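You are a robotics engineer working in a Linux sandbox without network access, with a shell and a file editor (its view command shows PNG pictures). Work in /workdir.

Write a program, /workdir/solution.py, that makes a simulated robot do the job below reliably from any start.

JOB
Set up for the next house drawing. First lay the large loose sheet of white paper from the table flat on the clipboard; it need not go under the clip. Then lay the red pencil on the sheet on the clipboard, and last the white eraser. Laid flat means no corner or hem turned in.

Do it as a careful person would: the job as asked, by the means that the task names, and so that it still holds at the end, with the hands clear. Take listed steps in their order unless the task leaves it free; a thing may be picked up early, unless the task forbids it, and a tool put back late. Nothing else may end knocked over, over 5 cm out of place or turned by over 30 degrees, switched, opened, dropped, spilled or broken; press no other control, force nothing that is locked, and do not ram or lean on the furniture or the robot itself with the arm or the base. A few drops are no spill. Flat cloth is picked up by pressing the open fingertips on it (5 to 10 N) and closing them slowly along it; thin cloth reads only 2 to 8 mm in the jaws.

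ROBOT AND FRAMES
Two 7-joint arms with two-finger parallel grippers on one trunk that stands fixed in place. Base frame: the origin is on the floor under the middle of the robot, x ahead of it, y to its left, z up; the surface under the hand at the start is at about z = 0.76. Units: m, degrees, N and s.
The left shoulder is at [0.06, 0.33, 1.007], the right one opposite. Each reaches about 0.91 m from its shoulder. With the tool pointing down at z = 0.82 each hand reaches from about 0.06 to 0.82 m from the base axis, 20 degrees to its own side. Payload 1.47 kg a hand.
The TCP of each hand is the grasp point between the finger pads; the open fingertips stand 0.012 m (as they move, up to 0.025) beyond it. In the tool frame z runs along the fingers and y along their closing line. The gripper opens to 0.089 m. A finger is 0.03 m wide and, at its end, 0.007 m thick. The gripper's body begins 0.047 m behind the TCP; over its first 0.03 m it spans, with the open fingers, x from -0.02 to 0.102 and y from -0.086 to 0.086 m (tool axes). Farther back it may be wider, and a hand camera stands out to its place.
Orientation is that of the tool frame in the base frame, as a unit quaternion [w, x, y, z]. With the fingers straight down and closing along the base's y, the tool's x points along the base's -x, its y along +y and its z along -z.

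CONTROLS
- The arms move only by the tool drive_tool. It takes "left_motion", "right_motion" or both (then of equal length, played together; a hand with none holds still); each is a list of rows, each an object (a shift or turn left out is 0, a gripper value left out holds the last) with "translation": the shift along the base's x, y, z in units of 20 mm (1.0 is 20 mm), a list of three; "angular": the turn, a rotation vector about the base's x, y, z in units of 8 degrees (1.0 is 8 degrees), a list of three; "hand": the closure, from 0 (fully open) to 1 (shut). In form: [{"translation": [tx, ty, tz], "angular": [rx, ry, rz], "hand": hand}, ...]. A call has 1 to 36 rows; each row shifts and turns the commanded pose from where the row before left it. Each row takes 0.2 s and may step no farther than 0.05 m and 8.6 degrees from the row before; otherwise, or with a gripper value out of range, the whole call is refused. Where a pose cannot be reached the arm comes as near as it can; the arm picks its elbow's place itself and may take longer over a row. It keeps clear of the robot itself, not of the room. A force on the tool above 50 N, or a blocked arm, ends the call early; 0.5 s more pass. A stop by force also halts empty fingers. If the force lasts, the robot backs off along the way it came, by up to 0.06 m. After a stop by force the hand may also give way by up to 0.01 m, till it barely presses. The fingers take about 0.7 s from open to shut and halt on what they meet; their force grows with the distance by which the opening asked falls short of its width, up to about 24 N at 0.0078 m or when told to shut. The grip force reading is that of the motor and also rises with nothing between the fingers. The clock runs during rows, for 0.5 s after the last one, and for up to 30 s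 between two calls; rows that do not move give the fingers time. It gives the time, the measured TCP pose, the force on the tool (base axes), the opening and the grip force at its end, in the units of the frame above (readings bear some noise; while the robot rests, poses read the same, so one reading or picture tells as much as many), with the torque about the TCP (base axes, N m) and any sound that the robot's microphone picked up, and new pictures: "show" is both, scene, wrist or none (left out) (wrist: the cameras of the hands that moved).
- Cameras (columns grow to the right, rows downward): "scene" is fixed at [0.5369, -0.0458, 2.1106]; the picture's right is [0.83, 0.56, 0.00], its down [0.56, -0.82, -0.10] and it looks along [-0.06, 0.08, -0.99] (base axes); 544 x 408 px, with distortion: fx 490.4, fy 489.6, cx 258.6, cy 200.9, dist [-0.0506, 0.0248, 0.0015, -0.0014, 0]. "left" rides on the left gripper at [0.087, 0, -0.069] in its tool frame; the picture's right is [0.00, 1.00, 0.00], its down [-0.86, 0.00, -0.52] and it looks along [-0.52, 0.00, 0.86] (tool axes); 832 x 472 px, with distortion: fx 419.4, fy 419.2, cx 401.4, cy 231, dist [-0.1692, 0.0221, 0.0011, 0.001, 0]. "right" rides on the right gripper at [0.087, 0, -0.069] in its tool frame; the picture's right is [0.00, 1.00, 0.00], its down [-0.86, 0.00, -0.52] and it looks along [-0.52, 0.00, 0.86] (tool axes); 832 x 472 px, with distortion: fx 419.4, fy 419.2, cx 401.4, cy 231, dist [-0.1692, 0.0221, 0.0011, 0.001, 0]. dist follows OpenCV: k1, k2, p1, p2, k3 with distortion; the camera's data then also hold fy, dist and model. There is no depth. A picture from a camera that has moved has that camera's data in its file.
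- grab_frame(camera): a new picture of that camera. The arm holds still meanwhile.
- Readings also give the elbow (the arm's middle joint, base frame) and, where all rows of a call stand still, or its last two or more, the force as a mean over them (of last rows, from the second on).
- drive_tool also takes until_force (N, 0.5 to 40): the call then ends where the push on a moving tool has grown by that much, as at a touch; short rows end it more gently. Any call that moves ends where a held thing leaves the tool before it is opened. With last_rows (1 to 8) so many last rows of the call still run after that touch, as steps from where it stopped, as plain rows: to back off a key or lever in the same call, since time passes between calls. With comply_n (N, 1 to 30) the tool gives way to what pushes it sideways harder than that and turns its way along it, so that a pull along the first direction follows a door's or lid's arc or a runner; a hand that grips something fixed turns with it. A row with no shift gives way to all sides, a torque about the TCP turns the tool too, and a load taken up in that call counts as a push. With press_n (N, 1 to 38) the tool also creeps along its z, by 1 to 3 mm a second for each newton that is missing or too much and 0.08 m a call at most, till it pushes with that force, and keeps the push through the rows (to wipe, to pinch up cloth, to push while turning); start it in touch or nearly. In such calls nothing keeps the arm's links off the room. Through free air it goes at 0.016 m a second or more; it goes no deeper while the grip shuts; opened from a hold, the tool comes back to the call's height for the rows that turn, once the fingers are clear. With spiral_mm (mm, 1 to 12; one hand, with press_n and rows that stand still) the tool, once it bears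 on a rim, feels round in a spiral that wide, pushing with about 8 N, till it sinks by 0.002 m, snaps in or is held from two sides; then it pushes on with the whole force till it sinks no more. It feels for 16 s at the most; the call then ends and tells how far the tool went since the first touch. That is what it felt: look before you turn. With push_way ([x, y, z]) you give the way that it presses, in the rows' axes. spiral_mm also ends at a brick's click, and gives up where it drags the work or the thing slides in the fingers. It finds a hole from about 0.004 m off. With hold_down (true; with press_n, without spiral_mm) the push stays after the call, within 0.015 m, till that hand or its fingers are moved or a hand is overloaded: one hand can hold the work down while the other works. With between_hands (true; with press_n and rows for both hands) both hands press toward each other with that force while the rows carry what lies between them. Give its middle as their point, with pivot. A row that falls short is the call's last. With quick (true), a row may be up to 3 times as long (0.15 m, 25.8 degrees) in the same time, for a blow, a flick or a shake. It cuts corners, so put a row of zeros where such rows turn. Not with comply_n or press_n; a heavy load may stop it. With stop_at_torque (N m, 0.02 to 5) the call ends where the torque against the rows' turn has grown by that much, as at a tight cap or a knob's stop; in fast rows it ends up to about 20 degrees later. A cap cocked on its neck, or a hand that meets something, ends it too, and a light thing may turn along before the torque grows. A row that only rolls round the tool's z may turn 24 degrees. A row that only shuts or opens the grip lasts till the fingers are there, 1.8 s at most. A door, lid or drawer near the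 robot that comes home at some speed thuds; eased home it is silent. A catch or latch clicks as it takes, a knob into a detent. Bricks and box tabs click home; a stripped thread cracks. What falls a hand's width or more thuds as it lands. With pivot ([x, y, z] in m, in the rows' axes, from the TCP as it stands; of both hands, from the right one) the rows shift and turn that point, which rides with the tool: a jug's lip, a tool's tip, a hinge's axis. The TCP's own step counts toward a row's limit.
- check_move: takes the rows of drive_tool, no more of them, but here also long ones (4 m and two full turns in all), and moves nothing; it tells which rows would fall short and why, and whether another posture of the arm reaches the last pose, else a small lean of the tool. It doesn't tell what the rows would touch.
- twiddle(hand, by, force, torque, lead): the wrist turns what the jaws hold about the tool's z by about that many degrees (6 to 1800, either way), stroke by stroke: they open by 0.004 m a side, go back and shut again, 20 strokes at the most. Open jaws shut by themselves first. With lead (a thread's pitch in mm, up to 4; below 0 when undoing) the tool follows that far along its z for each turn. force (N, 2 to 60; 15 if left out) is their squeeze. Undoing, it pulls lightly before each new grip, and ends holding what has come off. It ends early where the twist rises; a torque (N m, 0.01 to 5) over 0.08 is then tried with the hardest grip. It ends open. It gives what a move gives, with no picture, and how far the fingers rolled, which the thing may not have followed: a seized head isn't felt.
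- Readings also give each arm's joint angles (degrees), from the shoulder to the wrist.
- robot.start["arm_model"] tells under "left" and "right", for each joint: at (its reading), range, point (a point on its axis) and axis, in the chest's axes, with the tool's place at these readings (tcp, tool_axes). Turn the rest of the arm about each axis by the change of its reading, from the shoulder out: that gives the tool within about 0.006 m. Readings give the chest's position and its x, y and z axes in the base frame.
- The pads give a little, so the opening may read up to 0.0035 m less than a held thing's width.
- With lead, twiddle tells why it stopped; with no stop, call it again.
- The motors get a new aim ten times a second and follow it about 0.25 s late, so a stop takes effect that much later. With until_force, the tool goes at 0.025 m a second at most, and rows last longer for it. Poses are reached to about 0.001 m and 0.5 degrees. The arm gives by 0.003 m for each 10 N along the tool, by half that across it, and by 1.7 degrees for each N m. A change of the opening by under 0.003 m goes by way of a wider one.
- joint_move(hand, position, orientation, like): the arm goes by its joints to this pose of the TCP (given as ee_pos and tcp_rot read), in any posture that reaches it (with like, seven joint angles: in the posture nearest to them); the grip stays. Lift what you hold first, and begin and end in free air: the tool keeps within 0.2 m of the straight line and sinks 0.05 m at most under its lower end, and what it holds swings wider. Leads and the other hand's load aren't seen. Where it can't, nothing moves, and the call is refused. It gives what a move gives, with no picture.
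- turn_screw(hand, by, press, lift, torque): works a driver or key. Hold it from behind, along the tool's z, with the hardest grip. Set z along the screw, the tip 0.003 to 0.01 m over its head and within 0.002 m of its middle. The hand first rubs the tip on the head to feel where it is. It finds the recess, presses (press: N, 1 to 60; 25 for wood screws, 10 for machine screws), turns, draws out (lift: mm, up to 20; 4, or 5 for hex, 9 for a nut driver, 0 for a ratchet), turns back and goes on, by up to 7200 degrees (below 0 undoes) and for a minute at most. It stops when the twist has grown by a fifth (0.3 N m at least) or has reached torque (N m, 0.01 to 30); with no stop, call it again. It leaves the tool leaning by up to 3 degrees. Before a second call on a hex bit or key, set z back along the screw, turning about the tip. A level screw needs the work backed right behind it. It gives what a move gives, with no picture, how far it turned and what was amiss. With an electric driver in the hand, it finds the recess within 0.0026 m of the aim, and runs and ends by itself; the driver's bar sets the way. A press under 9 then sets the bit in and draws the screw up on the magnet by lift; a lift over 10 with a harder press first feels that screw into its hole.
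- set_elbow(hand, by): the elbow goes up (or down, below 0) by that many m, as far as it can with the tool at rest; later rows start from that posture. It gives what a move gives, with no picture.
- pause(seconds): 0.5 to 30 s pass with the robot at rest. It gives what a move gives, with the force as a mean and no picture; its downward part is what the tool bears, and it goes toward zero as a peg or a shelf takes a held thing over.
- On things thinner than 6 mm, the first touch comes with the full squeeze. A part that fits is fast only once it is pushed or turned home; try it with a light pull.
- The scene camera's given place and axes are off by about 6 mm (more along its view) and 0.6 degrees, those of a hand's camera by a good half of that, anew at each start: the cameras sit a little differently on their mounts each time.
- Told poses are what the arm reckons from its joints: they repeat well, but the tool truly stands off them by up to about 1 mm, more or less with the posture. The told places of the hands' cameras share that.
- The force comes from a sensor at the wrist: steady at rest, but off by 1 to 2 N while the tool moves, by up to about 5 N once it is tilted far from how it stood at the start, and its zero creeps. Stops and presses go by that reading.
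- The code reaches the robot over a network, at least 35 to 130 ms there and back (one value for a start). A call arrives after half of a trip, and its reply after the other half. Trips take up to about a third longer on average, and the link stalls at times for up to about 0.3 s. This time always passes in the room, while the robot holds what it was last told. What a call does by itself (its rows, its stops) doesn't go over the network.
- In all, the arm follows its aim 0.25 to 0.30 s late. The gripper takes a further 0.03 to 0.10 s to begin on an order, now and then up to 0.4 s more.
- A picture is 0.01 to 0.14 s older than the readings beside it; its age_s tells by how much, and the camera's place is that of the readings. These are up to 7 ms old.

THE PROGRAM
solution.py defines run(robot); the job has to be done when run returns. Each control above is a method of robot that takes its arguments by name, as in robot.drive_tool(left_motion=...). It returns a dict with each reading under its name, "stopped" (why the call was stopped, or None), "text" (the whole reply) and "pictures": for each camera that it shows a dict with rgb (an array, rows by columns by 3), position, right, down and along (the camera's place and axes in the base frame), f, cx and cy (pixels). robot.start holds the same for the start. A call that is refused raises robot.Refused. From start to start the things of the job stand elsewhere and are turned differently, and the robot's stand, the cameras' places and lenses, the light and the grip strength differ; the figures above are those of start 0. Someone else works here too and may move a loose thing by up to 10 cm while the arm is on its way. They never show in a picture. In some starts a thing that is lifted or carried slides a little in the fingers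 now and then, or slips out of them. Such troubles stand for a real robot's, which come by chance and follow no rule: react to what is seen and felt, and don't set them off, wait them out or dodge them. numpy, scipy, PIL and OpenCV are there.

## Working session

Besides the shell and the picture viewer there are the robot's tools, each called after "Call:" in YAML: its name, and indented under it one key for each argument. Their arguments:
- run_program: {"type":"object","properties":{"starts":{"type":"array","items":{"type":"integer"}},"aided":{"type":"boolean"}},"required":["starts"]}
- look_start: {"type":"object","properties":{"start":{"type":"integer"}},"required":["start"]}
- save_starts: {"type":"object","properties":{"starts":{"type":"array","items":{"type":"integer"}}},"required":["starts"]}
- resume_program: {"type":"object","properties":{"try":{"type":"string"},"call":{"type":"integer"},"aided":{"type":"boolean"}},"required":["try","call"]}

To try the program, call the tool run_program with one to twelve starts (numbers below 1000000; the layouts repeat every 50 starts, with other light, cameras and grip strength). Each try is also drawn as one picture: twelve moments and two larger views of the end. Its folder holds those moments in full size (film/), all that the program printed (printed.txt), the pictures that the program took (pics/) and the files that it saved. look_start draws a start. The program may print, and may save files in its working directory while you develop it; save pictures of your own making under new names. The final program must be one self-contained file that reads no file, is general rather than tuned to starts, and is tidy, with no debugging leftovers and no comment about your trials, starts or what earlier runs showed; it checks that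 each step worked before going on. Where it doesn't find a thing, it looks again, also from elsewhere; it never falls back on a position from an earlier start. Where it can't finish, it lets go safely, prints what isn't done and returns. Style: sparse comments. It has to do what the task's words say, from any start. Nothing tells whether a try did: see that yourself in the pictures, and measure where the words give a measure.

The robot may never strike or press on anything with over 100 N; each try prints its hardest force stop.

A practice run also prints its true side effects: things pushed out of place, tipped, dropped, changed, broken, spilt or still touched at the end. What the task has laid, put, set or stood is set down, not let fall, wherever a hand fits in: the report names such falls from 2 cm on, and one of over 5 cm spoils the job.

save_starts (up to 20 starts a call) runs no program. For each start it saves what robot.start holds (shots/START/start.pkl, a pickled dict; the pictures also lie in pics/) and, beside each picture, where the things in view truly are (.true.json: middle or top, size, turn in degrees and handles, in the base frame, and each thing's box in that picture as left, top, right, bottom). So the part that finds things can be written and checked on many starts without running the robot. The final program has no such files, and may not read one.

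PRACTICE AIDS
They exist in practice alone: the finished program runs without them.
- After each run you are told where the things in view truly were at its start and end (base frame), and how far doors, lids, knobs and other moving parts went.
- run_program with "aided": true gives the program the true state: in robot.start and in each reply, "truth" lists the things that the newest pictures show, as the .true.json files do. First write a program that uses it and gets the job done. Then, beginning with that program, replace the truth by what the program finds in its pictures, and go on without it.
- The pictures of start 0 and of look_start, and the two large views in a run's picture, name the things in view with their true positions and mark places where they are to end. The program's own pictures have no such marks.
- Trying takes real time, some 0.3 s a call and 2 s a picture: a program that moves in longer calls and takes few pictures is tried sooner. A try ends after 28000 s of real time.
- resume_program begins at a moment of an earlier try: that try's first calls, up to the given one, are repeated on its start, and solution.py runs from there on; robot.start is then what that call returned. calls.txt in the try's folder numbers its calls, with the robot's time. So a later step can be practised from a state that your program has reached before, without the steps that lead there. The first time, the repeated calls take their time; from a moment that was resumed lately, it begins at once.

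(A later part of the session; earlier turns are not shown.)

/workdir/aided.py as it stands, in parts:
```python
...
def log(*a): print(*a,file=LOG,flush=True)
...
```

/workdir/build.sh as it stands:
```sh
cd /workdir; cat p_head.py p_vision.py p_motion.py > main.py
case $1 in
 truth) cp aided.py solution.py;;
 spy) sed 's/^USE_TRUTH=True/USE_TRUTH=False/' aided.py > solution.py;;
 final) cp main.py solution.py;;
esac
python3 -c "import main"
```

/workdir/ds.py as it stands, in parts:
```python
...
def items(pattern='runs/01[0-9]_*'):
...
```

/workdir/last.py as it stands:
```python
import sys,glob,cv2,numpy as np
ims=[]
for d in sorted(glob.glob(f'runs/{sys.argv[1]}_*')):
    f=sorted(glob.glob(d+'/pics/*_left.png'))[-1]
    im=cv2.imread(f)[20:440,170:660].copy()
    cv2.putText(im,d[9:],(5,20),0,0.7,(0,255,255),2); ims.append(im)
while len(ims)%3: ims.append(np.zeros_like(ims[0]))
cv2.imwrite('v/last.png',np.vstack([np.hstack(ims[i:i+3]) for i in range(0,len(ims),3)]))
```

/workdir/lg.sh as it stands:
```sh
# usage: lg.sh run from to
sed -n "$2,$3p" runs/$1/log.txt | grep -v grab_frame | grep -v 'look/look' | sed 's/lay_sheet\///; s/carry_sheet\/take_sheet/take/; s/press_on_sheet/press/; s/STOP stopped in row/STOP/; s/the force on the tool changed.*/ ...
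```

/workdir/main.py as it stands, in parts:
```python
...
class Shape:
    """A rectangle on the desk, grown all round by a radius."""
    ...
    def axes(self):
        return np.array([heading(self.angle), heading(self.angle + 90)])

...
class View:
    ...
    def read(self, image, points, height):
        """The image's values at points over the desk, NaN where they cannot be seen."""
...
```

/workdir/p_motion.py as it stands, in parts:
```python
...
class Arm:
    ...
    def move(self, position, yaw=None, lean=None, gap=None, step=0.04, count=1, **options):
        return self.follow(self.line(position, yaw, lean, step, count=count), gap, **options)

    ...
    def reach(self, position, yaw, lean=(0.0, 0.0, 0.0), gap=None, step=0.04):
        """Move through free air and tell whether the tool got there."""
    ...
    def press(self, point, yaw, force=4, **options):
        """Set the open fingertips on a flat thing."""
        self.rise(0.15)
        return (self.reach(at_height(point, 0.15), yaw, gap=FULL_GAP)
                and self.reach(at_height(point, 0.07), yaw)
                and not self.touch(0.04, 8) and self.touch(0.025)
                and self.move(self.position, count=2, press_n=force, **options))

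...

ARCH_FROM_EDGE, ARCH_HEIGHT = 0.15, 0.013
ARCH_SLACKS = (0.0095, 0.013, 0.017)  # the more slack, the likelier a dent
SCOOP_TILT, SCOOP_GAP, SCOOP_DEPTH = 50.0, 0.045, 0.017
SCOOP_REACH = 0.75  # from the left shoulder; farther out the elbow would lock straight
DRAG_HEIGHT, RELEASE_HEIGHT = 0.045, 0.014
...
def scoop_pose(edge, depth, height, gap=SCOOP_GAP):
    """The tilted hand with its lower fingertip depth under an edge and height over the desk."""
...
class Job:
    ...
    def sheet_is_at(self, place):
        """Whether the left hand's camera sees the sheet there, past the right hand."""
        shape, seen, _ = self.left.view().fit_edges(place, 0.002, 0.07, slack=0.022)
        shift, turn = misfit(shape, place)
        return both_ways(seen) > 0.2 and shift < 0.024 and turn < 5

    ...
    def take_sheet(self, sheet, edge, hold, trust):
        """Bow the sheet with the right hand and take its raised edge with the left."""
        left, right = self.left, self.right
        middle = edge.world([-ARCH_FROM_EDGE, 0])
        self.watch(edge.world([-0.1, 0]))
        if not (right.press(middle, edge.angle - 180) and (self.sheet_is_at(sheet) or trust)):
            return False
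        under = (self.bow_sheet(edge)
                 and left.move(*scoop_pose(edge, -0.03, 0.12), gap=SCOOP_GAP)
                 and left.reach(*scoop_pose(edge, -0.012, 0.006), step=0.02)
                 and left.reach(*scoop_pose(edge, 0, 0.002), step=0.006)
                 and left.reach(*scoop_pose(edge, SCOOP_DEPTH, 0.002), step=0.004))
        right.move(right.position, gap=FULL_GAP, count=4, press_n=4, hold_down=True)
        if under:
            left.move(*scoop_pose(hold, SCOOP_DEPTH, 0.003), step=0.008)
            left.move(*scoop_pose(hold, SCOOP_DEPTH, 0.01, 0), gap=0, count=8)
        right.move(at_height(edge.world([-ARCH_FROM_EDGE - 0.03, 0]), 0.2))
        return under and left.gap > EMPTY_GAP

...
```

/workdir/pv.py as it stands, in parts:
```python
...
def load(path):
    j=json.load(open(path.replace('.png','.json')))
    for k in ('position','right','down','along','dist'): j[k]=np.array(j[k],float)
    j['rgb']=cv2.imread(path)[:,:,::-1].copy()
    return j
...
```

Call:
run_program:
  starts: [41,43,85,89,26,6]
  aided: true

```text
start 41: the program ran to its end; ended at 115 s after 64 calls; force stops 0; side effects: none; picture: runs/044_start41/film.png
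truly, at the start (base frame, m): scrap paper sheet middle [0.63, -0.39, 0.76], its own corners [[0.523, -0.537, 0.76], [0.733, -0.54, 0.76], [0.737, -0.243, 0.76], [0.527, -0.24, 0.76]], 100% lying open; clipboard top [0.495, -0.015, 0.763], turned -179.0 degrees; two B pencil middle [0.63, 0.316, 0.764], turned 39.0 degrees; eraser middle [0.415, 0.283, 0.766], turned -142.0 degrees; clipboard middle [0.518, -0.018, 0.764], turned -179.0 degrees; wire clip middle [0.633, -0.018, 0.765], turned to -0.8 degrees (shut -1.0, open 75.0); pencil pot middle [0.772, 0.157, 0.81], turned -90.0 degrees
truly, at the end (base frame, m): scrap paper sheet middle [0.499, -0.022, 0.764], its own corners [[0.351, 0.084, 0.763], [0.351, -0.126, 0.763], [0.648, -0.127, 0.768], [0.648, 0.083, 0.77]], 100% lying open; clipboard top [0.495, -0.015, 0.763], turned -179.0 degrees; two B pencil middle [0.63, 0.316, 0.764], turned 39.0 degrees; eraser middle [0.415, 0.283, 0.766], turned -142.0 degrees; clipboard middle [0.518, -0.018, 0.764], turned -179.0 degrees; pencil pot middle [0.772, 0.157, 0.81], turned -90.0 degrees; instrument drawer middle [0.597, -0.15, 0.659], slid to 0.0 (shut 0.0, open 0.32)
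truly, parts that move: wire clip turns from -1 (shut) to 75 (open) degrees: -0.8 at the start, -0.8 to -0.8 on the way, -0.8 at the end; lamp head turns from -25 (shut) to 20 (open) degrees: 0 at the start, 0 to 0 on the way, 0 at the end; lamp switch turns from -10 (shut) to 10 (open) degrees: 10 at the start, 10 to 10 on the way, 10 at the end; instrument drawer slides from 0 (shut) to 320 (open) mm: 0 at the start, 0 to 0 on the way, 0 at the end

start 43: the program ran to its end; ended at 127 s after 71 calls; force stops 0; side effects: none; picture: runs/044_start43/film.png
truly, at the start (base frame, m): scrap paper sheet middle [0.48, -0.241, 0.76], its own corners [[0.373, -0.388, 0.76], [0.583, -0.391, 0.76], [0.587, -0.094, 0.76], [0.377, -0.091, 0.76]], 100% lying open; clipboard top [0.453, 0.016, 0.763], turned -8.0 degrees; two B pencil middle [0.365, 0.252, 0.764], turned -137.0 degrees; eraser middle [0.46, 0.271, 0.766], turned 145.0 degrees; pencil pot middle [0.592, 0.307, 0.81], turned -90.0 degrees; clipboard middle [0.43, 0.023, 0.764], turned -8.0 degrees; wire clip middle [0.317, 0.041, 0.766], turned to -0.8 degrees (shut -1.0, open 75.0); lamp head middle [0.6, 0.614, 1.061], turned to 0.0 degrees (shut -25.0, open 20.0)
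truly, at the end (base frame, m): scrap paper sheet middle [0.454, 0.021, 0.764], its own corners [[0.585, -0.106, 0.763], [0.616, 0.102, 0.763], [0.323, 0.147, 0.768], [0.291, -0.061, 0.769]], 100% lying open; clipboard top [0.453, 0.016, 0.763], turned -8.0 degrees; two B pencil middle [0.365, 0.252, 0.764], turned -137.0 degrees; eraser middle [0.46, 0.271, 0.766], turned 145.0 degrees; clipboard middle [0.43, 0.023, 0.764], turned -8.0 degrees; wire clip middle [0.317, 0.041, 0.765], turned to -0.8 degrees (shut -1.0, open 75.0); hard pencil middle [0.485, -0.5, 0.764], turned -8.0 degrees; soft pencil middle [0.48, -0.535, 0.764], turned 3.0 degrees; long ruler middle [0.723, 0.01, 0.761], turned 88.0 degrees; pencil pot middle [0.592, 0.307, 0.81], turned -90.0 degrees; colour pencil middle [0.685, -0.4, 0.764], turned -2.0 degrees; colour pencil middle [0.675, -0.435, 0.764], turned 1.0 degrees; art brush middle [0.785, -0.02, 0.765], turned -87.0 degrees
truly, parts that move: wire clip turns from -1 (shut) to 75 (open) degrees: -0.8 at the start, -0.8 to -0.8 on the way, -0.8 at the end; lamp head turns from -25 (shut) to 20 (open) degrees: 0 at the start, 0 to 0 on the way, 0 at the end; shavings drawer slides from 0 (shut) to 50 (open) mm: 0 at the start, 0 to 0 on the way, 0 at the end

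start 85: the program ran to its end; ended at 140 s after 81 calls; force stops 0; side effects: none; picture: runs/044_start85/film.png
truly, at the start (base frame, m): scrap paper sheet middle [0.43, -0.29, 0.76], its own corners [[0.323, -0.438, 0.76], [0.533, -0.44, 0.76], [0.536, -0.143, 0.76], [0.326, -0.141, 0.76]], 100% lying open; clipboard top [0.484, 0.036, 0.763], turned 86.0 degrees; two B pencil middle [0.261, 0.469, 0.764], turned -153.0 degrees; eraser middle [0.242, -0.04, 0.766], turned 33.0 degrees; pencil pot middle [0.542, 0.257, 0.81], turned -90.0 degrees; broad set square middle [0.708, 0.319, 0.761], turned -82.0 degrees; wire clip middle [0.47, -0.101, 0.766], turned to -0.8 degrees (shut -1.0, open 75.0); lamp switch middle [0.518, 0.557, 0.793], turned to 10.0 degrees (shut -10.0, open 10.0); drawing lamp middle [0.55, 0.585, 0.922], turned -90.0 degrees; tin lid middle [0.842, 0.35, 0.784], turned to -0.0 degrees (shut 0.0, open 110.0); clipboard middle [0.479, 0.013, 0.764], turned 86.0 degrees; hinged tin middle [0.845, 0.35, 0.771], turned -90.0 degrees; ink pad middle [0.777, 0.14, 0.767], turned -90.0 degrees; notebook middle [0.765, 0.555, 0.766], turned -86.0 degrees; ink pad lid middle [0.85, 0.14, 0.777], turned to 172.0 degrees (shut 0.0, open 172.0); long ruler middle [0.673, -0.04, 0.761], turned 88.0 degrees
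truly, at the end (base frame, m): scrap paper sheet middle [0.482, 0.037, 0.764], its own corners [[0.364, -0.102, 0.768], [0.573, -0.12, 0.769], [0.599, 0.176, 0.763], [0.39, 0.194, 0.763]], 100% lying open; clipboard top [0.484, 0.036, 0.763], turned 86.0 degrees; two B pencil middle [0.261, 0.469, 0.764], turned -153.0 degrees; eraser middle [0.242, -0.04, 0.766], turned 33.0 degrees; clipboard middle [0.479, 0.013, 0.764], turned 86.0 degrees; wire clip middle [0.47, -0.101, 0.765], turned to -0.8 degrees (shut -1.0, open 75.0); pencil pot middle [0.542, 0.257, 0.81], turned -90.0 degrees; long ruler middle [0.673, -0.04, 0.761], turned 88.0 degrees; hard pencil middle [0.435, -0.55, 0.764], turned -8.0 degrees; soft pencil middle [0.43, -0.585, 0.764], turned 3.0 degrees; art brush middle [0.735, -0.07, 0.765], turned -87.0 degrees; colour pencil middle [0.635, -0.45, 0.764], turned -2.0 degrees; colour pencil middle [0.625, -0.485, 0.764], turned 1.0 degrees; ink pad middle [0.777, 0.14, 0.767], turned -90.0 degrees
truly, parts that move: wire clip turns from -1 (shut) to 75 (open) degrees: -0.8 at the start, -0.8 to -0.8 on the way, -0.8 at the end; lamp switch turns from -10 (shut) to 10 (open) degrees: 10 at the start, 10 to 10 on the way, 10 at the end; tin lid turns from 0 (shut) to 110 (open) degrees: -0 at the start, -0 to -0 on the way, -0 at the end; ink pad lid turns from 0 (shut) to 172 (open) degrees: 172 at the start, 172 to 172 on the way, 172 at the end; lamp head turns from -25 (shut) to 20 (open) degrees: 0 at the start, 0 to 0 on the way, 0 at the end; shavings drawer slides from 0 (shut) to 50 (open) mm: 0 at the start, 0 to 0 on the way, 0 at the end; paint box lid turns from 0 (shut) to 172 (open) degrees: 172 at the start, 172 to 172 on the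 way, 172 at the end

start 89: the program ran to its end; ended at 129 s after 70 calls; force stops 0; side effects: none; picture: runs/044_start89/film.png
truly, at the start (base frame, m): scrap paper sheet middle [0.43, -0.34, 0.76], its own corners [[0.323, -0.487, 0.76], [0.533, -0.49, 0.76], [0.537, -0.193, 0.76], [0.327, -0.19, 0.76]], 100% lying open; clipboard top [0.447, -0.077, 0.763], turned 2.0 degrees; two B pencil middle [0.497, 0.101, 0.764], turned 153.0 degrees; eraser middle [0.315, 0.259, 0.766], turned -145.0 degrees; pencil pot middle [0.622, 0.207, 0.81], turned -90.0 degrees; clipboard middle [0.424, -0.074, 0.764], turned 2.0 degrees; wire clip middle [0.309, -0.077, 0.765], turned to -0.8 degrees (shut -1.0, open 75.0); lamp head middle [0.55, 0.514, 1.061], turned to 0.0 degrees (shut -25.0, open 20.0); broad set square middle [0.788, 0.269, 0.761], turned -82.0 degrees; long ruler middle [0.753, -0.09, 0.761], turned 88.0 degrees
truly, at the end (base frame, m): scrap paper sheet middle [0.443, -0.073, 0.764], its own corners [[0.293, 0.029, 0.768], [0.296, -0.181, 0.77], [0.593, -0.176, 0.763], [0.59, 0.034, 0.763]], 100% lying open; clipboard top [0.447, -0.077, 0.763], turned 2.0 degrees; two B pencil middle [0.497, 0.101, 0.764], turned 153.0 degrees; eraser middle [0.315, 0.259, 0.766], turned -145.0 degrees; clipboard middle [0.424, -0.074, 0.764], turned 2.0 degrees; pencil pot middle [0.622, 0.207, 0.81], turned -90.0 degrees; hard pencil middle [0.515, -0.6, 0.764], turned -8.0 degrees; soft pencil middle [0.51, -0.635, 0.764], turned 3.0 degrees; long ruler middle [0.753, -0.09, 0.761], turned 88.0 degrees
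truly, parts that move: wire clip turns from -1 (shut) to 75 (open) degrees: -0.8 at the start, -0.8 to -0.8 on the way, -0.8 at the end; lamp head turns from -25 (shut) to 20 (open) degrees: 0 at the start, 0 to 0 on the way, 0 at the end; lamp switch turns from -10 (shut) to 10 (open) degrees: 10 at the start, 10 to 10 on the way, 10 at the end; shavings drawer slides from 0 (shut) to 50 (open) mm: 0 at the start, 0 to 0 on the way, 0 at the end

start 26: the program ran to its end; ended at 174 s after 104 calls; force stops 0; side effects: none; picture: runs/044_start26/film.png
truly, at the start (base frame, m): scrap paper sheet middle [0.433, -0.288, 0.76], its own corners [[0.33, -0.439, 0.76], [0.54, -0.435, 0.76], [0.536, -0.138, 0.76], [0.326, -0.142, 0.76]], 100% lying open; clipboard top [0.538, 0.038, 0.763], turned 82.0 degrees; two B pencil middle [0.273, 0.348, 0.764], turned -69.0 degrees; eraser middle [0.347, 0.207, 0.766], turned 131.0 degrees; wire clip middle [0.514, -0.097, 0.766], turned to -0.8 degrees (shut -1.0, open 75.0); clipboard middle [0.531, 0.016, 0.764], turned 82.0 degrees; lamp head middle [0.55, 0.564, 1.061], turned to 0.0 degrees (shut -25.0, open 20.0); pencil pot middle [0.657, 0.289, 0.81], turned -90.0 degrees; lamp switch middle [0.518, 0.557, 0.793], turned to 10.0 degrees (shut -10.0, open 10.0)
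truly, at the end (base frame, m): scrap paper sheet middle [0.532, 0.038, 0.764], its own corners [[0.405, -0.091, 0.768], [0.612, -0.125, 0.77], [0.66, 0.168, 0.763], [0.453, 0.202, 0.763]], 100% lying open; clipboard top [0.538, 0.038, 0.763], turned 82.0 degrees; two B pencil middle [0.273, 0.348, 0.764], turned -69.0 degrees; eraser middle [0.347, 0.207, 0.766], turned 131.0 degrees; clipboard middle [0.531, 0.016, 0.764], turned 82.0 degrees; wire clip middle [0.513, -0.098, 0.765], turned to -0.8 degrees (shut -1.0, open 75.0); hard pencil middle [0.55, -0.518, 0.764], turned -8.0 degrees; pencil pot middle [0.657, 0.289, 0.81], turned -90.0 degrees; soft pencil middle [0.545, -0.553, 0.764], turned 3.0 degrees; long ruler middle [0.788, -0.008, 0.761], turned 88.0 degrees
truly, parts that move: wire clip turns from -1 (shut) to 75 (open) degrees: -0.8 at the start, -0.8 to -0.8 on the way, -0.8 at the end; lamp head turns from -25 (shut) to 20 (open) degrees: 0 at the start, 0 to 0 on the way, 0 at the end; lamp switch turns from -10 (shut) to 10 (open) degrees: 10 at the start, 10 to 10 on the way, 10 at the end; shavings drawer slides from 0 (shut) to 50 (open) mm: 0 at the start, 0 to 0 on the way, 0 at the end

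start 6: the program ran to its end; ended at 113 s after 64 calls; force stops 0; side effects: none; picture: runs/044_start6/film.png
truly, at the start (base frame, m): scrap paper sheet middle [0.58, -0.34, 0.76], its own corners [[0.473, -0.487, 0.76], [0.683, -0.49, 0.76], [0.687, -0.193, 0.76], [0.477, -0.19, 0.76]], 100% lying open; clipboard top [0.57, 0.004, 0.763], turned 168.0 degrees; two B pencil middle [0.523, 0.31, 0.764], turned -146.0 degrees; eraser middle [0.399, 0.273, 0.766], turned -82.0 degrees; clipboard middle [0.592, -0.004, 0.764], turned 168.0 degrees; wire clip middle [0.704, -0.028, 0.765], turned to -0.8 degrees (shut -1.0, open 75.0); pencil pot middle [0.689, 0.207, 0.81], turned -90.0 degrees
truly, at the end (base frame, m): scrap paper sheet middle [0.569, 0.008, 0.764], its own corners [[0.694, -0.124, 0.769], [0.735, 0.082, 0.768], [0.445, 0.14, 0.763], [0.403, -0.066, 0.763]], 100% lying open; clipboard top [0.57, 0.004, 0.763], turned 168.0 degrees; two B pencil middle [0.523, 0.31, 0.764], turned -146.0 degrees; eraser middle [0.399, 0.273, 0.766], turned -82.0 degrees; clipboard middle [0.592, -0.004, 0.764], turned 168.0 degrees; pencil pot middle [0.689, 0.207, 0.81], turned -90.0 degrees; hard pencil middle [0.582, -0.6, 0.764], turned -8.0 degrees
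truly, parts that move: wire clip turns from -1 (shut) to 75 (open) degrees: -0.8 at the start, -0.8 to -0.8 on the way, -0.8 at the end; lamp head turns from -25 (shut) to 20 (open) degrees: 0 at the start, 0 to 0 on the way, 0 at the end; paint box lid turns from 0 (shut) to 172 (open) degrees: 172 at the start, 172 to 172 on the way, 172 at the end; lamp switch turns from -10 (shut) to 10 (open) degrees: 10 at the start, 10 to 10 on the way, 10 at the end
```

```bash
cd /workdir && cat t_pic.py; sh odd.sh 044; cat > t_arch.py <<'P'
import sys,json,glob,re,cv2,numpy as np, main as M, aided as A
def pics(d):
    fs=sorted(f for f in glob.glob(d+'/pics/*.png') if not f.split('/')[-1].startswith('000'))
    ts=sorted(glob.glob(d+'/truth_*.json'))
    assert len(fs)==len(ts),(len(fs),len(ts))
    out={}
    for f,t in zip(fs,ts):
        j=json.load(open(t)); c={k:(np.array(v) if isinstance(v,list) else v) for k,v in j['cam'].items()}
        c['rgb']=cv2.imread(f)[...,::-1]; c['truth']=j['truth']; out[int(t[-8:-5])]=c
    return out
def rect(c,edge,px=0.0004):
    s=np.arange(-0.06,0.06,px); h=np.arange(0.035,-0.01,-px)
    S,H=np.meshgrid(s,h); u=-edge.axes[1]
    P=np.dstack([edge.centre[0]+S*u[0],edge.centre[1]+S*u[1],0.76+H])
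    r=P-c['position']; z=r@c['along']; x=r@c['right']/z; y=r@c['down']/z
    k1,k2,p1,p2,k3=c['dist']; q=x*x+y*y; sc=1+q*(k1+q*k2)
    col=(x*sc+2*p1*x*y+p2*(q+2*x*x))*c['f']+c['cx']; row=(y*sc+p1*(q+2*y*y)+2*p2*x*y)*c['fy']+c['cy']
    im=cv2.remap(np.ascontiguousarray(c['rgb'][...,::-1]),col.astype('f4'),row.astype('f4'),1)
    im=(255*(im/255.)**0.6).astype('u1')
    for hh in (0,0.01,0.02): im[int((0.035-hh)/px),::6]=(0,255,0)
    for ss in (-0.015,0.015): im[::4,int((ss+0.06)/px)]=(0,0,255)
    return im
def takes(d):
    P=pics(d); res=[]
    for l in open(d+'/log.txt'):
        if l.startswith('EDGE'):
            m=re.match(r'EDGE (\[.*?\]) (\S+) ',l); res.append((M.Shape(np.array(eval(m[1])),float(m[2])),[]))
        elif res and re.search(r'take_sheet/(bow_sheet/)?view grab',l): res[-1][1].append(P[int(l.split()[0])])
    return res
if __name__=='__main__':
    rows=[]
    for d in sorted(glob.glob(f'runs/{sys.argv[1]}_*')):
        for e,cs in takes(d):
            ims=[rect(c,e) for c in cs[:int(sys.argv[2])]]
            while len(ims)<int(sys.argv[2]): ims.append(np.zeros_like(ims[0]))
            cv2.putText(ims[0],d[9:],(3,14),0,0.5,(255,0,0),1); rows.append(np.hstack(ims))
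    cv2.imwrite('v/a.png',cv2.resize(np.vstack(rows),None,fx=1.3,fy=1.3))
P
python3 t_arch.py 044 4; python3 last.py 044
```

```text
import sys,glob,json,numpy as np,cv2
from ev import load,project,A
import main as M
def get(r,n):
    ts=sorted(glob.glob(f'runs/{r}/truth_*.json')); ps=[f for f in sorted(glob.glob(f'runs/{r}/pics/*.png')) if 'scene' not in f and '/000_' not in f][-len(ts):]
    i=ts.index(f'runs/{r}/truth_{n:03d}.json'); return load(ps[i]),A.T(json.load(open(ts[i]))),ps[i]
def crop(p,c,half=70,size=350):
    q=project(p,np.array([[*c,0.765]]))[0]
    return cv2.resize(cv2.getRectSubPix(p['rgb'],(2*half,2*half),(float(q[0]),float(q[1])))[:,:,::-1],(size,size),interpolation=cv2.INTER_CUBIC)
if __name__=='__main__':
    ims=[]
    for n in (81,83,87,78):
        p,t,f=get('031_start62',n); ims.append(crop(p,(0.514,0.491),70 if n!=78 else 160,320)); print(f)
        if n==81:
            g=A.true_shape('pencil',t); v=M.View(p)
            pts=g.world(np.c_[np.linspace(-0.06,0.06,13),np.zeros(13)])
            print(np.round([np.exp(v.read(im,pts,0.005))-20 for im in (v.red,v.green,v.blue)]))
    cv2.imwrite('v/p62.png',np.hstack(ims))
== runs/044_start26 
  SLIP@49 | min ez 1.03
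== runs/044_start41 
   | min ez 1.09
== runs/044_start43 
   | min ez 1.07
== runs/044_start6 
   | min ez 1.04
== runs/044_start85 
  ERR:clipboard [0.481 0.021] 85.4 s0.78 err [2. 8.] -0.6; ERR:clipboard [0.481 0.022] 85.5 s0.90 err [2. 9.] -0.5; ERR:clipboard [0.481 0.022] 85.5 s0.90 err [2. 9.] -0.5; NUDGE; ERR:clipboard [0.481 0.022] 85.5 s0.90 err [2. 9.] -0.5 | min ez 1.01
== runs/044_start89 
   | min ez 1.12
```

View /workdir/v/a.png

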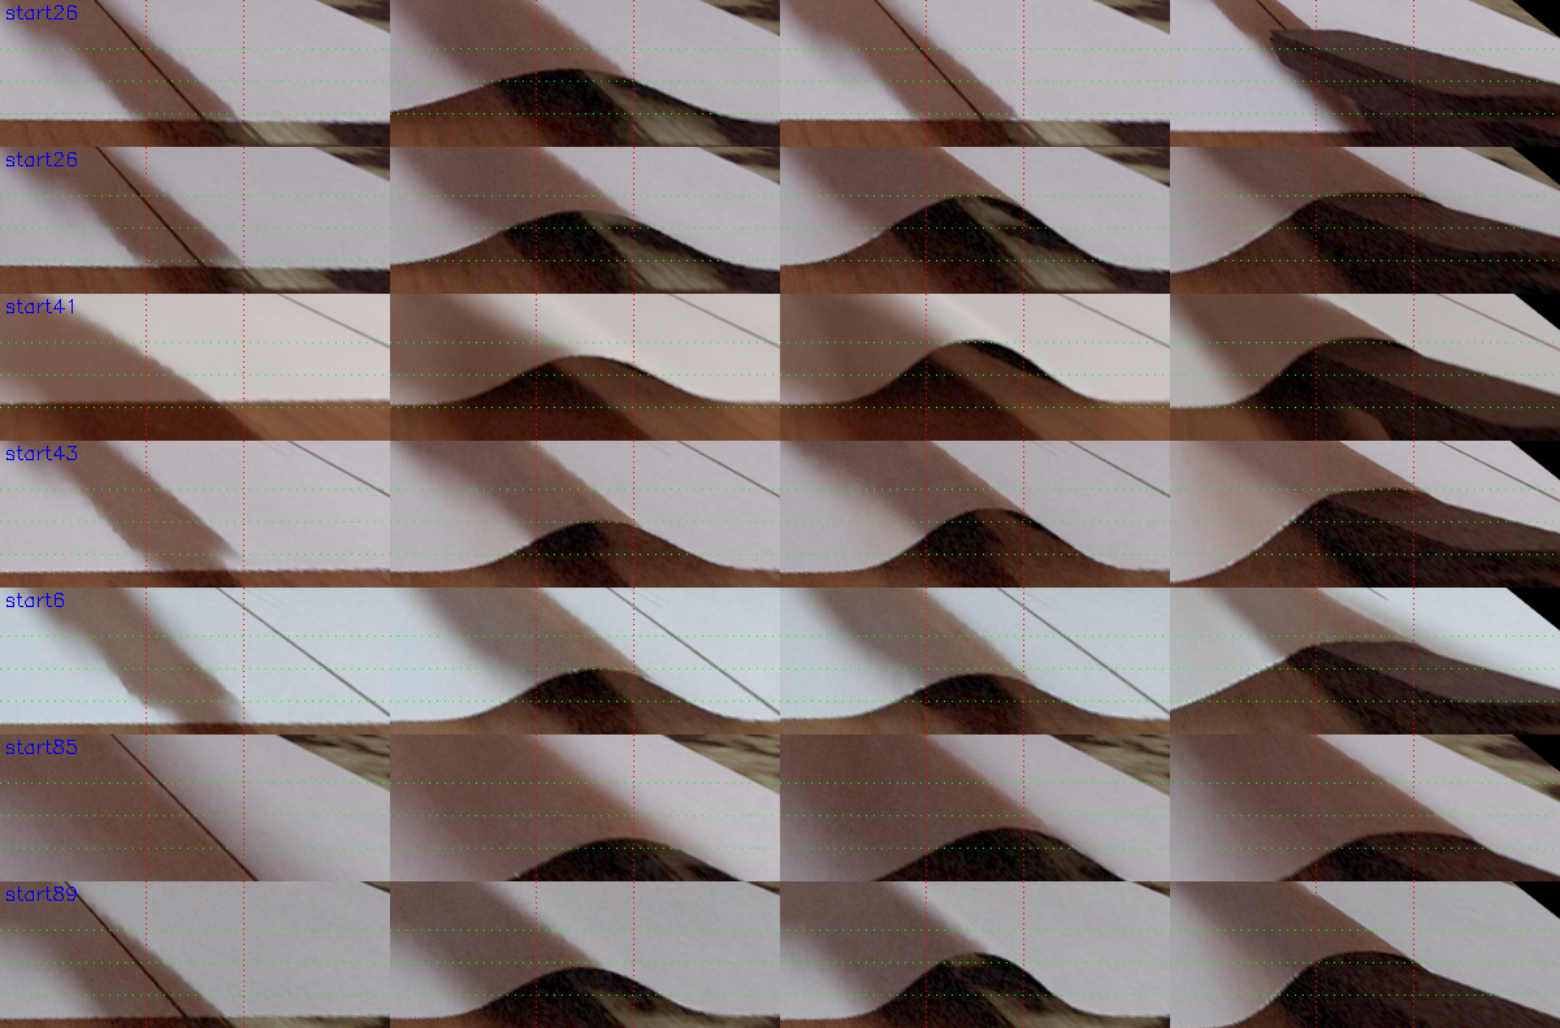

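View /workdir/v/last.png

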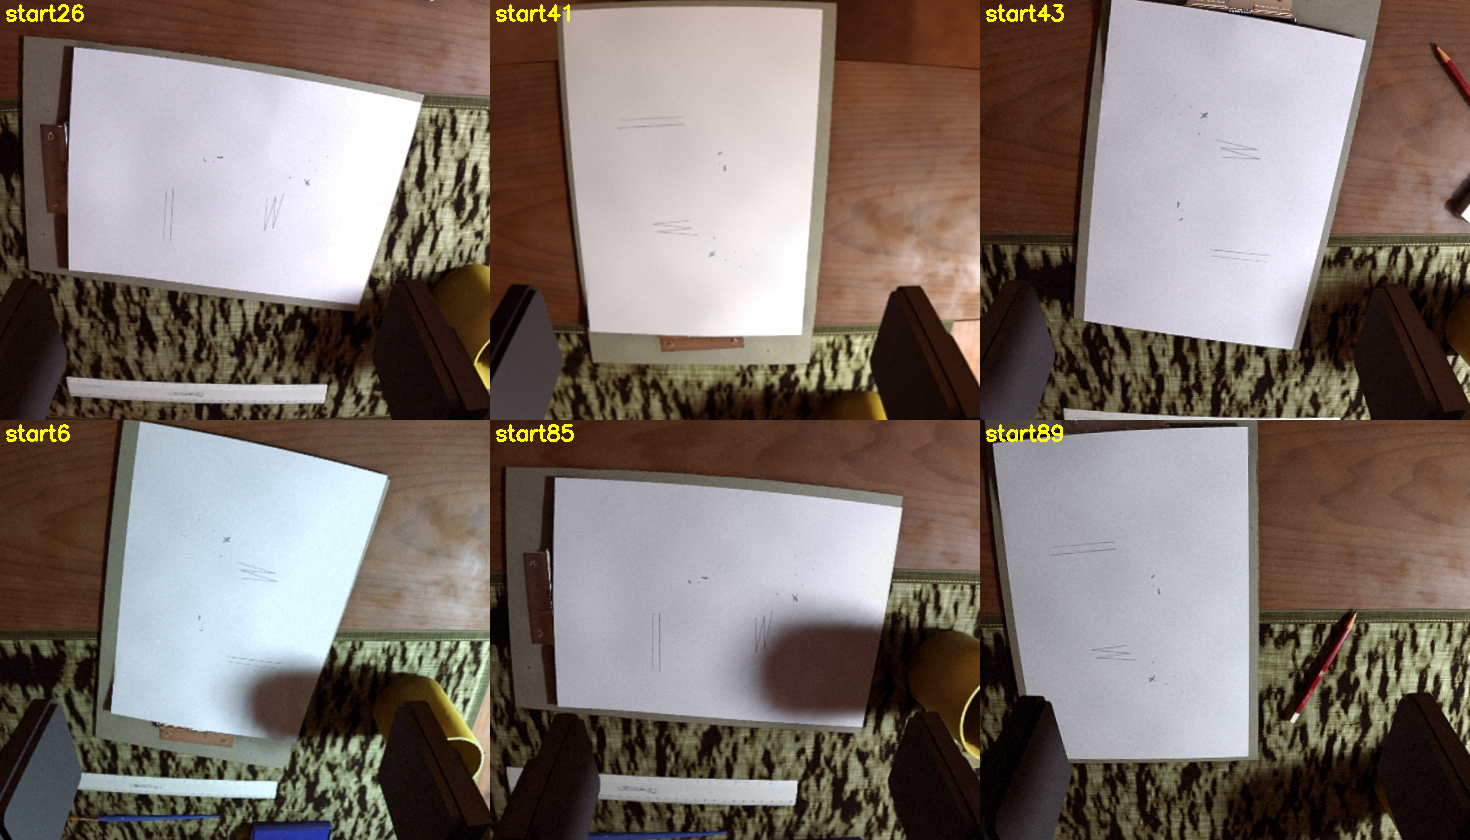

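```bash
cd /workdir && python3 - <<'P'
s=open('p_motion.py').read()
def rep(a,b):
    global s
    assert s.count(a)==1,a
    s=s.replace(a,b)
rep('''ARCH_FROM_EDGE, ARCH_HEIGHT = 0.15, 0.013
ARCH_SLACKS = (0.0095, 0.013, 0.017)  # the more slack, the likelier a dent
SCOOP_TILT, SCOOP_GAP, SCOOP_DEPTH = 50.0, 0.045, 0.017
''','''ARCH_FROM_EDGE, ARCH_HEIGHT = 0.10, 0.012
ARCH_SLACKS = (0.008, 0.0115, 0.015)  # the more slack, the likelier a dent
SCOOP_TILT, SCOOP_GAP = 50.0, 0.045
ENTRY_DEPTH, SCOOP_DEPTH = 0.011, 0.017  # pushed in too far, the stiff arch would kink
''')
rep('''        if not (right.press(middle, edge.angle - 180) and (self.sheet_is_at(sheet) or trust)):
''','''        camera_away = edge.angle - 360
        if not (right.press(middle, camera_away) and (self.sheet_is_at(sheet) or trust)):
''')
rep('''                 and left.reach(*scoop_pose(edge, -0.012, 0.006), step=0.02)
                 and left.reach(*scoop_pose(edge, 0, 0.002), step=0.006)
                 and left.reach(*scoop_pose(edge, SCOOP_DEPTH, 0.002), step=0.004))
''','''                 and left.reach(*scoop_pose(edge, -0.016, 0.007), step=0.02)
                 and left.reach(*scoop_pose(edge, -0.004, 0.002), step=0.006)
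                 and left.reach(*scoop_pose(edge, ENTRY_DEPTH, 0.002), step=0.004))
''')
rep('''            left.move(*scoop_pose(hold, SCOOP_DEPTH, 0.003), step=0.008)''','''            left.move(*scoop_pose(hold, SCOOP_DEPTH, 0.003), step=0.008, count=2)''')
open('p_motion.py','w').write(s)
P
sh build.sh spy; sh lg.sh 044_start41 14 62 150; awk 'length>105' main.py
```

```text
   ?  clipboard [ 0.517 -0.02 ] 179.9 s1.00 err [-1. -2.] -1.1
13 28.4 only_sheet/locate/look/hover r p[0.4861, -0.3906, 1.1296] F[-0.1, -0.4, 0.3] g0.0888 ez1.25 j7 -158.0 J[88, -39, -64, 95]   
   ?  sheet [ 0.627 -0.389] 89.5 s1.00 err [-3.  1.] 0.3
15 31.4 only_sheet/ready_sheet/watch/hover l p[0.4856, 0.0001, 1.1305] F[-0.4, 0.1, 0.2] g0.0888 ez1.27 j7 -144.8 J[48, 15, -13, 70]   
16 33.5 only_sheet/ready_sheet/press/reach r p[0.6276, -0.3887, 0.9098] F[0.5, 0.2, 0.5] g0.0888 ez1.18 j7 -155.1 J[119, -52, -101, 93]   
17 34.5 only_sheet/ready_sheet/press/reach r p[0.6265, -0.3893, 0.8307] F[0.3, -0.3, 0.5] g0.0888 ez1.15 j7 -151.6 J[120, -57, -107, 98]   
18 37.4 only_sheet/ready_sheet/press/touch r p[0.6264, -0.3893, 0.7903] F[0.4, -0.3, 0.1] g0.0888 ez1.14 j7 -150.1 J[121, -60, -110, 99]   
19 39.4 only_sheet/ready_sheet/press/touch r p[0.6268, -0.3891, 0.7729] F[0.2, -0.2, 0.7] g0.0888 ez1.13 j7 -149.6 J[121, -61, -112, 99] STOP 7 (right
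20 40.5 only_sheet/ready_sheet/press r p[0.6269, -0.3892, 0.7728] F[-0.3, -0.2, 5.1] g0.0888 ez1.13 j7 -149.6 J[121, -62, -112, 99]   
21 42.9 only_sheet/ready_sheet/glide r p[0.5578, -0.3387, 0.7731] F[1.4, -0.2, 3.4] g0.0888 ez1.16 j7 -139.4 J[114, -56, -107, 117]   
      >> sheet [0.561, -0.339, 0.76]  0.76 1.0
22 44.1 only_sheet/ready_sheet/watch/hover l p[0.4757, -0.0004, 1.1187] F[0.1, 0.1, 0.0] g0.0888 ez1.26 j7 -146.1 J[45, 20, -13, 65]   
   ?  sheet_is_at True
24 47.9 only_sheet/ready_sheet/glide r p[0.5568, -0.3385, 0.7729] F[0.4, -0.7, 2.8] g0.0893 ez1.19 j7 -54.5 J[119, -46, -115, 118]   
      >> sheet [0.557, -0.342, 0.76]  0.76 1.0
25 49.6 only_sheet/ready_sheet/rise r p[0.5558, -0.3393, 0.908] F[0.6, -0.4, 0.1] g0.0888 ez1.24 j7 -62.0 J[107, -37, -96, 114]   
   ?  clipboard [ 0.516 -0.02 ] 179.9 s0.88 err [-2. -2.] -1.1
27 54.4 only_sheet/locate/look/hover r p[0.4766, -0.3384, 1.1191] F[0.2, -0.2, 0.2] g0.0888 ez1.23 j7 -146.2 J[104, -45, -66, 91]   
   ?  sheet [ 0.553 -0.341] 0.3 s1.00 err [-3.  1.] 0.3
29 63.0 only_sheet/take/press/reach r p[0.5529, -0.3353, 0.9141] F[0.5, -0.1, 0.3] g0.0888 ez1.28 j7 93.6 J[123, -14, -120, 116]   
30 63.9 only_sheet/take/press/reach r p[0.5545, -0.335, 0.9079] F[0.3, 0.0, 0.1] g0.0888 ez1.28 j7 101.3 J[124, -15, -121, 116]   
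31 64.8 only_sheet/take/press/reach r p[0.5531, -0.3356, 0.9101] F[0.3, -0.4, 0.0] g0.0888 ez1.28 j7 99.7 J[123, -14, -120, 116]   
32 66.0 only_sheet/take/press/reach r p[0.554, -0.3358, 0.8301] F[0.6, 0.0, 0.6] g0.0888 ez1.26 j7 107.5 J[130, -24, -128, 120]   
33 68.9 only_sheet/take/press/touch r p[0.5535, -0.3357, 0.7905] F[0.5, 0.3, 0.0] g0.0888 ez1.25 j7 110.6 J[135, -28, -134, 121]   
34 71.0 only_sheet/take/press/touch r p[0.5536, -0.3362, 0.7728] F[0.0, -0.1, 0.7] g0.0888 ez1.24 j7 112.4 J[136, -30, -136, 121] STOP 7 (right: force
35 72.0 only_sheet/take/press r p[0.5541, -0.3359, 0.7727] F[-1.5, -0.4, 6.0] g0.0888 ez1.24 j7 112.5 J[136, -30, -136, 121]   
   ?  sheet_is_at True
EDGE [0.5526314544578875, -0.23569676329791972] 90.33577480137592 [0.5526314544578875, -0.23569676329791972]
37 74.5 only_sheet/take l p[0.5525, -0.2009, 0.921] F[0.1, -1.1, -0.2] g0.0448 ez1.20 j7 -175.3 J[14, 40, 34, 90]   
38 76.5 only_sheet/take/reach l p[0.5525, -0.21, 0.8051] F[0.4, -0.9, -0.8] g0.0448 ez1.13 j7 -175.6 J[9, 58, 44, 89]   
40 78.1 only_sheet/take r p[0.5546, -0.3356, 0.7749] F[-0.4, -0.1, 6.0] g0.0837 ez1.24 j7 112.4 J[136, -30, -136, 121]   
42 79.8 only_sheet/take r p[0.5542, -0.3357, 0.7764] F[0.1, -0.3, 5.1] g0.0792 ez1.24 j7 112.2 J[136, -30, -135, 121]   
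44 81.2 only_sheet/take/reach l p[0.5524, -0.2268, 0.801] F[0.4, -1.0, -0.9] g0.0448 ez1.11 j7 -169.9 J[10, 62, 45, 86]   
45 82.6 only_sheet/take/reach l p[0.5531, -0.2409, 0.8013] F[0.5, -1.1, -0.6] g0.0448 ez1.10 j7 -162.7 J[11, 65, 47, 83]   
47 84.4 only_sheet/take r p[0.5532, -0.3358, 0.7727] F[-0.1, -0.4, 2.8] g0.0888 ez1.24 j7 112.5 J[136, -30, -136, 121]   
48 85.5 only_sheet/take l p[0.5525, -0.2475, 0.8014] F[0.4, -0.9, -0.7] g0.0448 ez1.09 j7 -159.6 J[11, 66, 47, 81]   
50 86.5 only_sheet/take l p[0.5525, -0.2486, 0.802] F[0.2, -1.0, -0.6] g0.0448 ez1.09 j7 -159.4 J[11, 66, 47, 81]   
51 88.8 only_sheet/take l p[0.5522, -0.2337, 0.7913] F[0.6, -2.6, -0.8] g0.0017 ez1.09 j7 -160.0 J[8, 67, 49, 84]   
      >> sheet [0.558, -0.341, 0.764]  0.786 1.0
    return np.linalg.norm(edge_of(sheet, left_quarter(sheet), 0).centre + shifts - LEFT_SHOULDER, axis=-1)
        held = self.take_sheet(sheet, edge_of(sheet, quarter, entry), edge_of(sheet, quarter, hold), trust)
```

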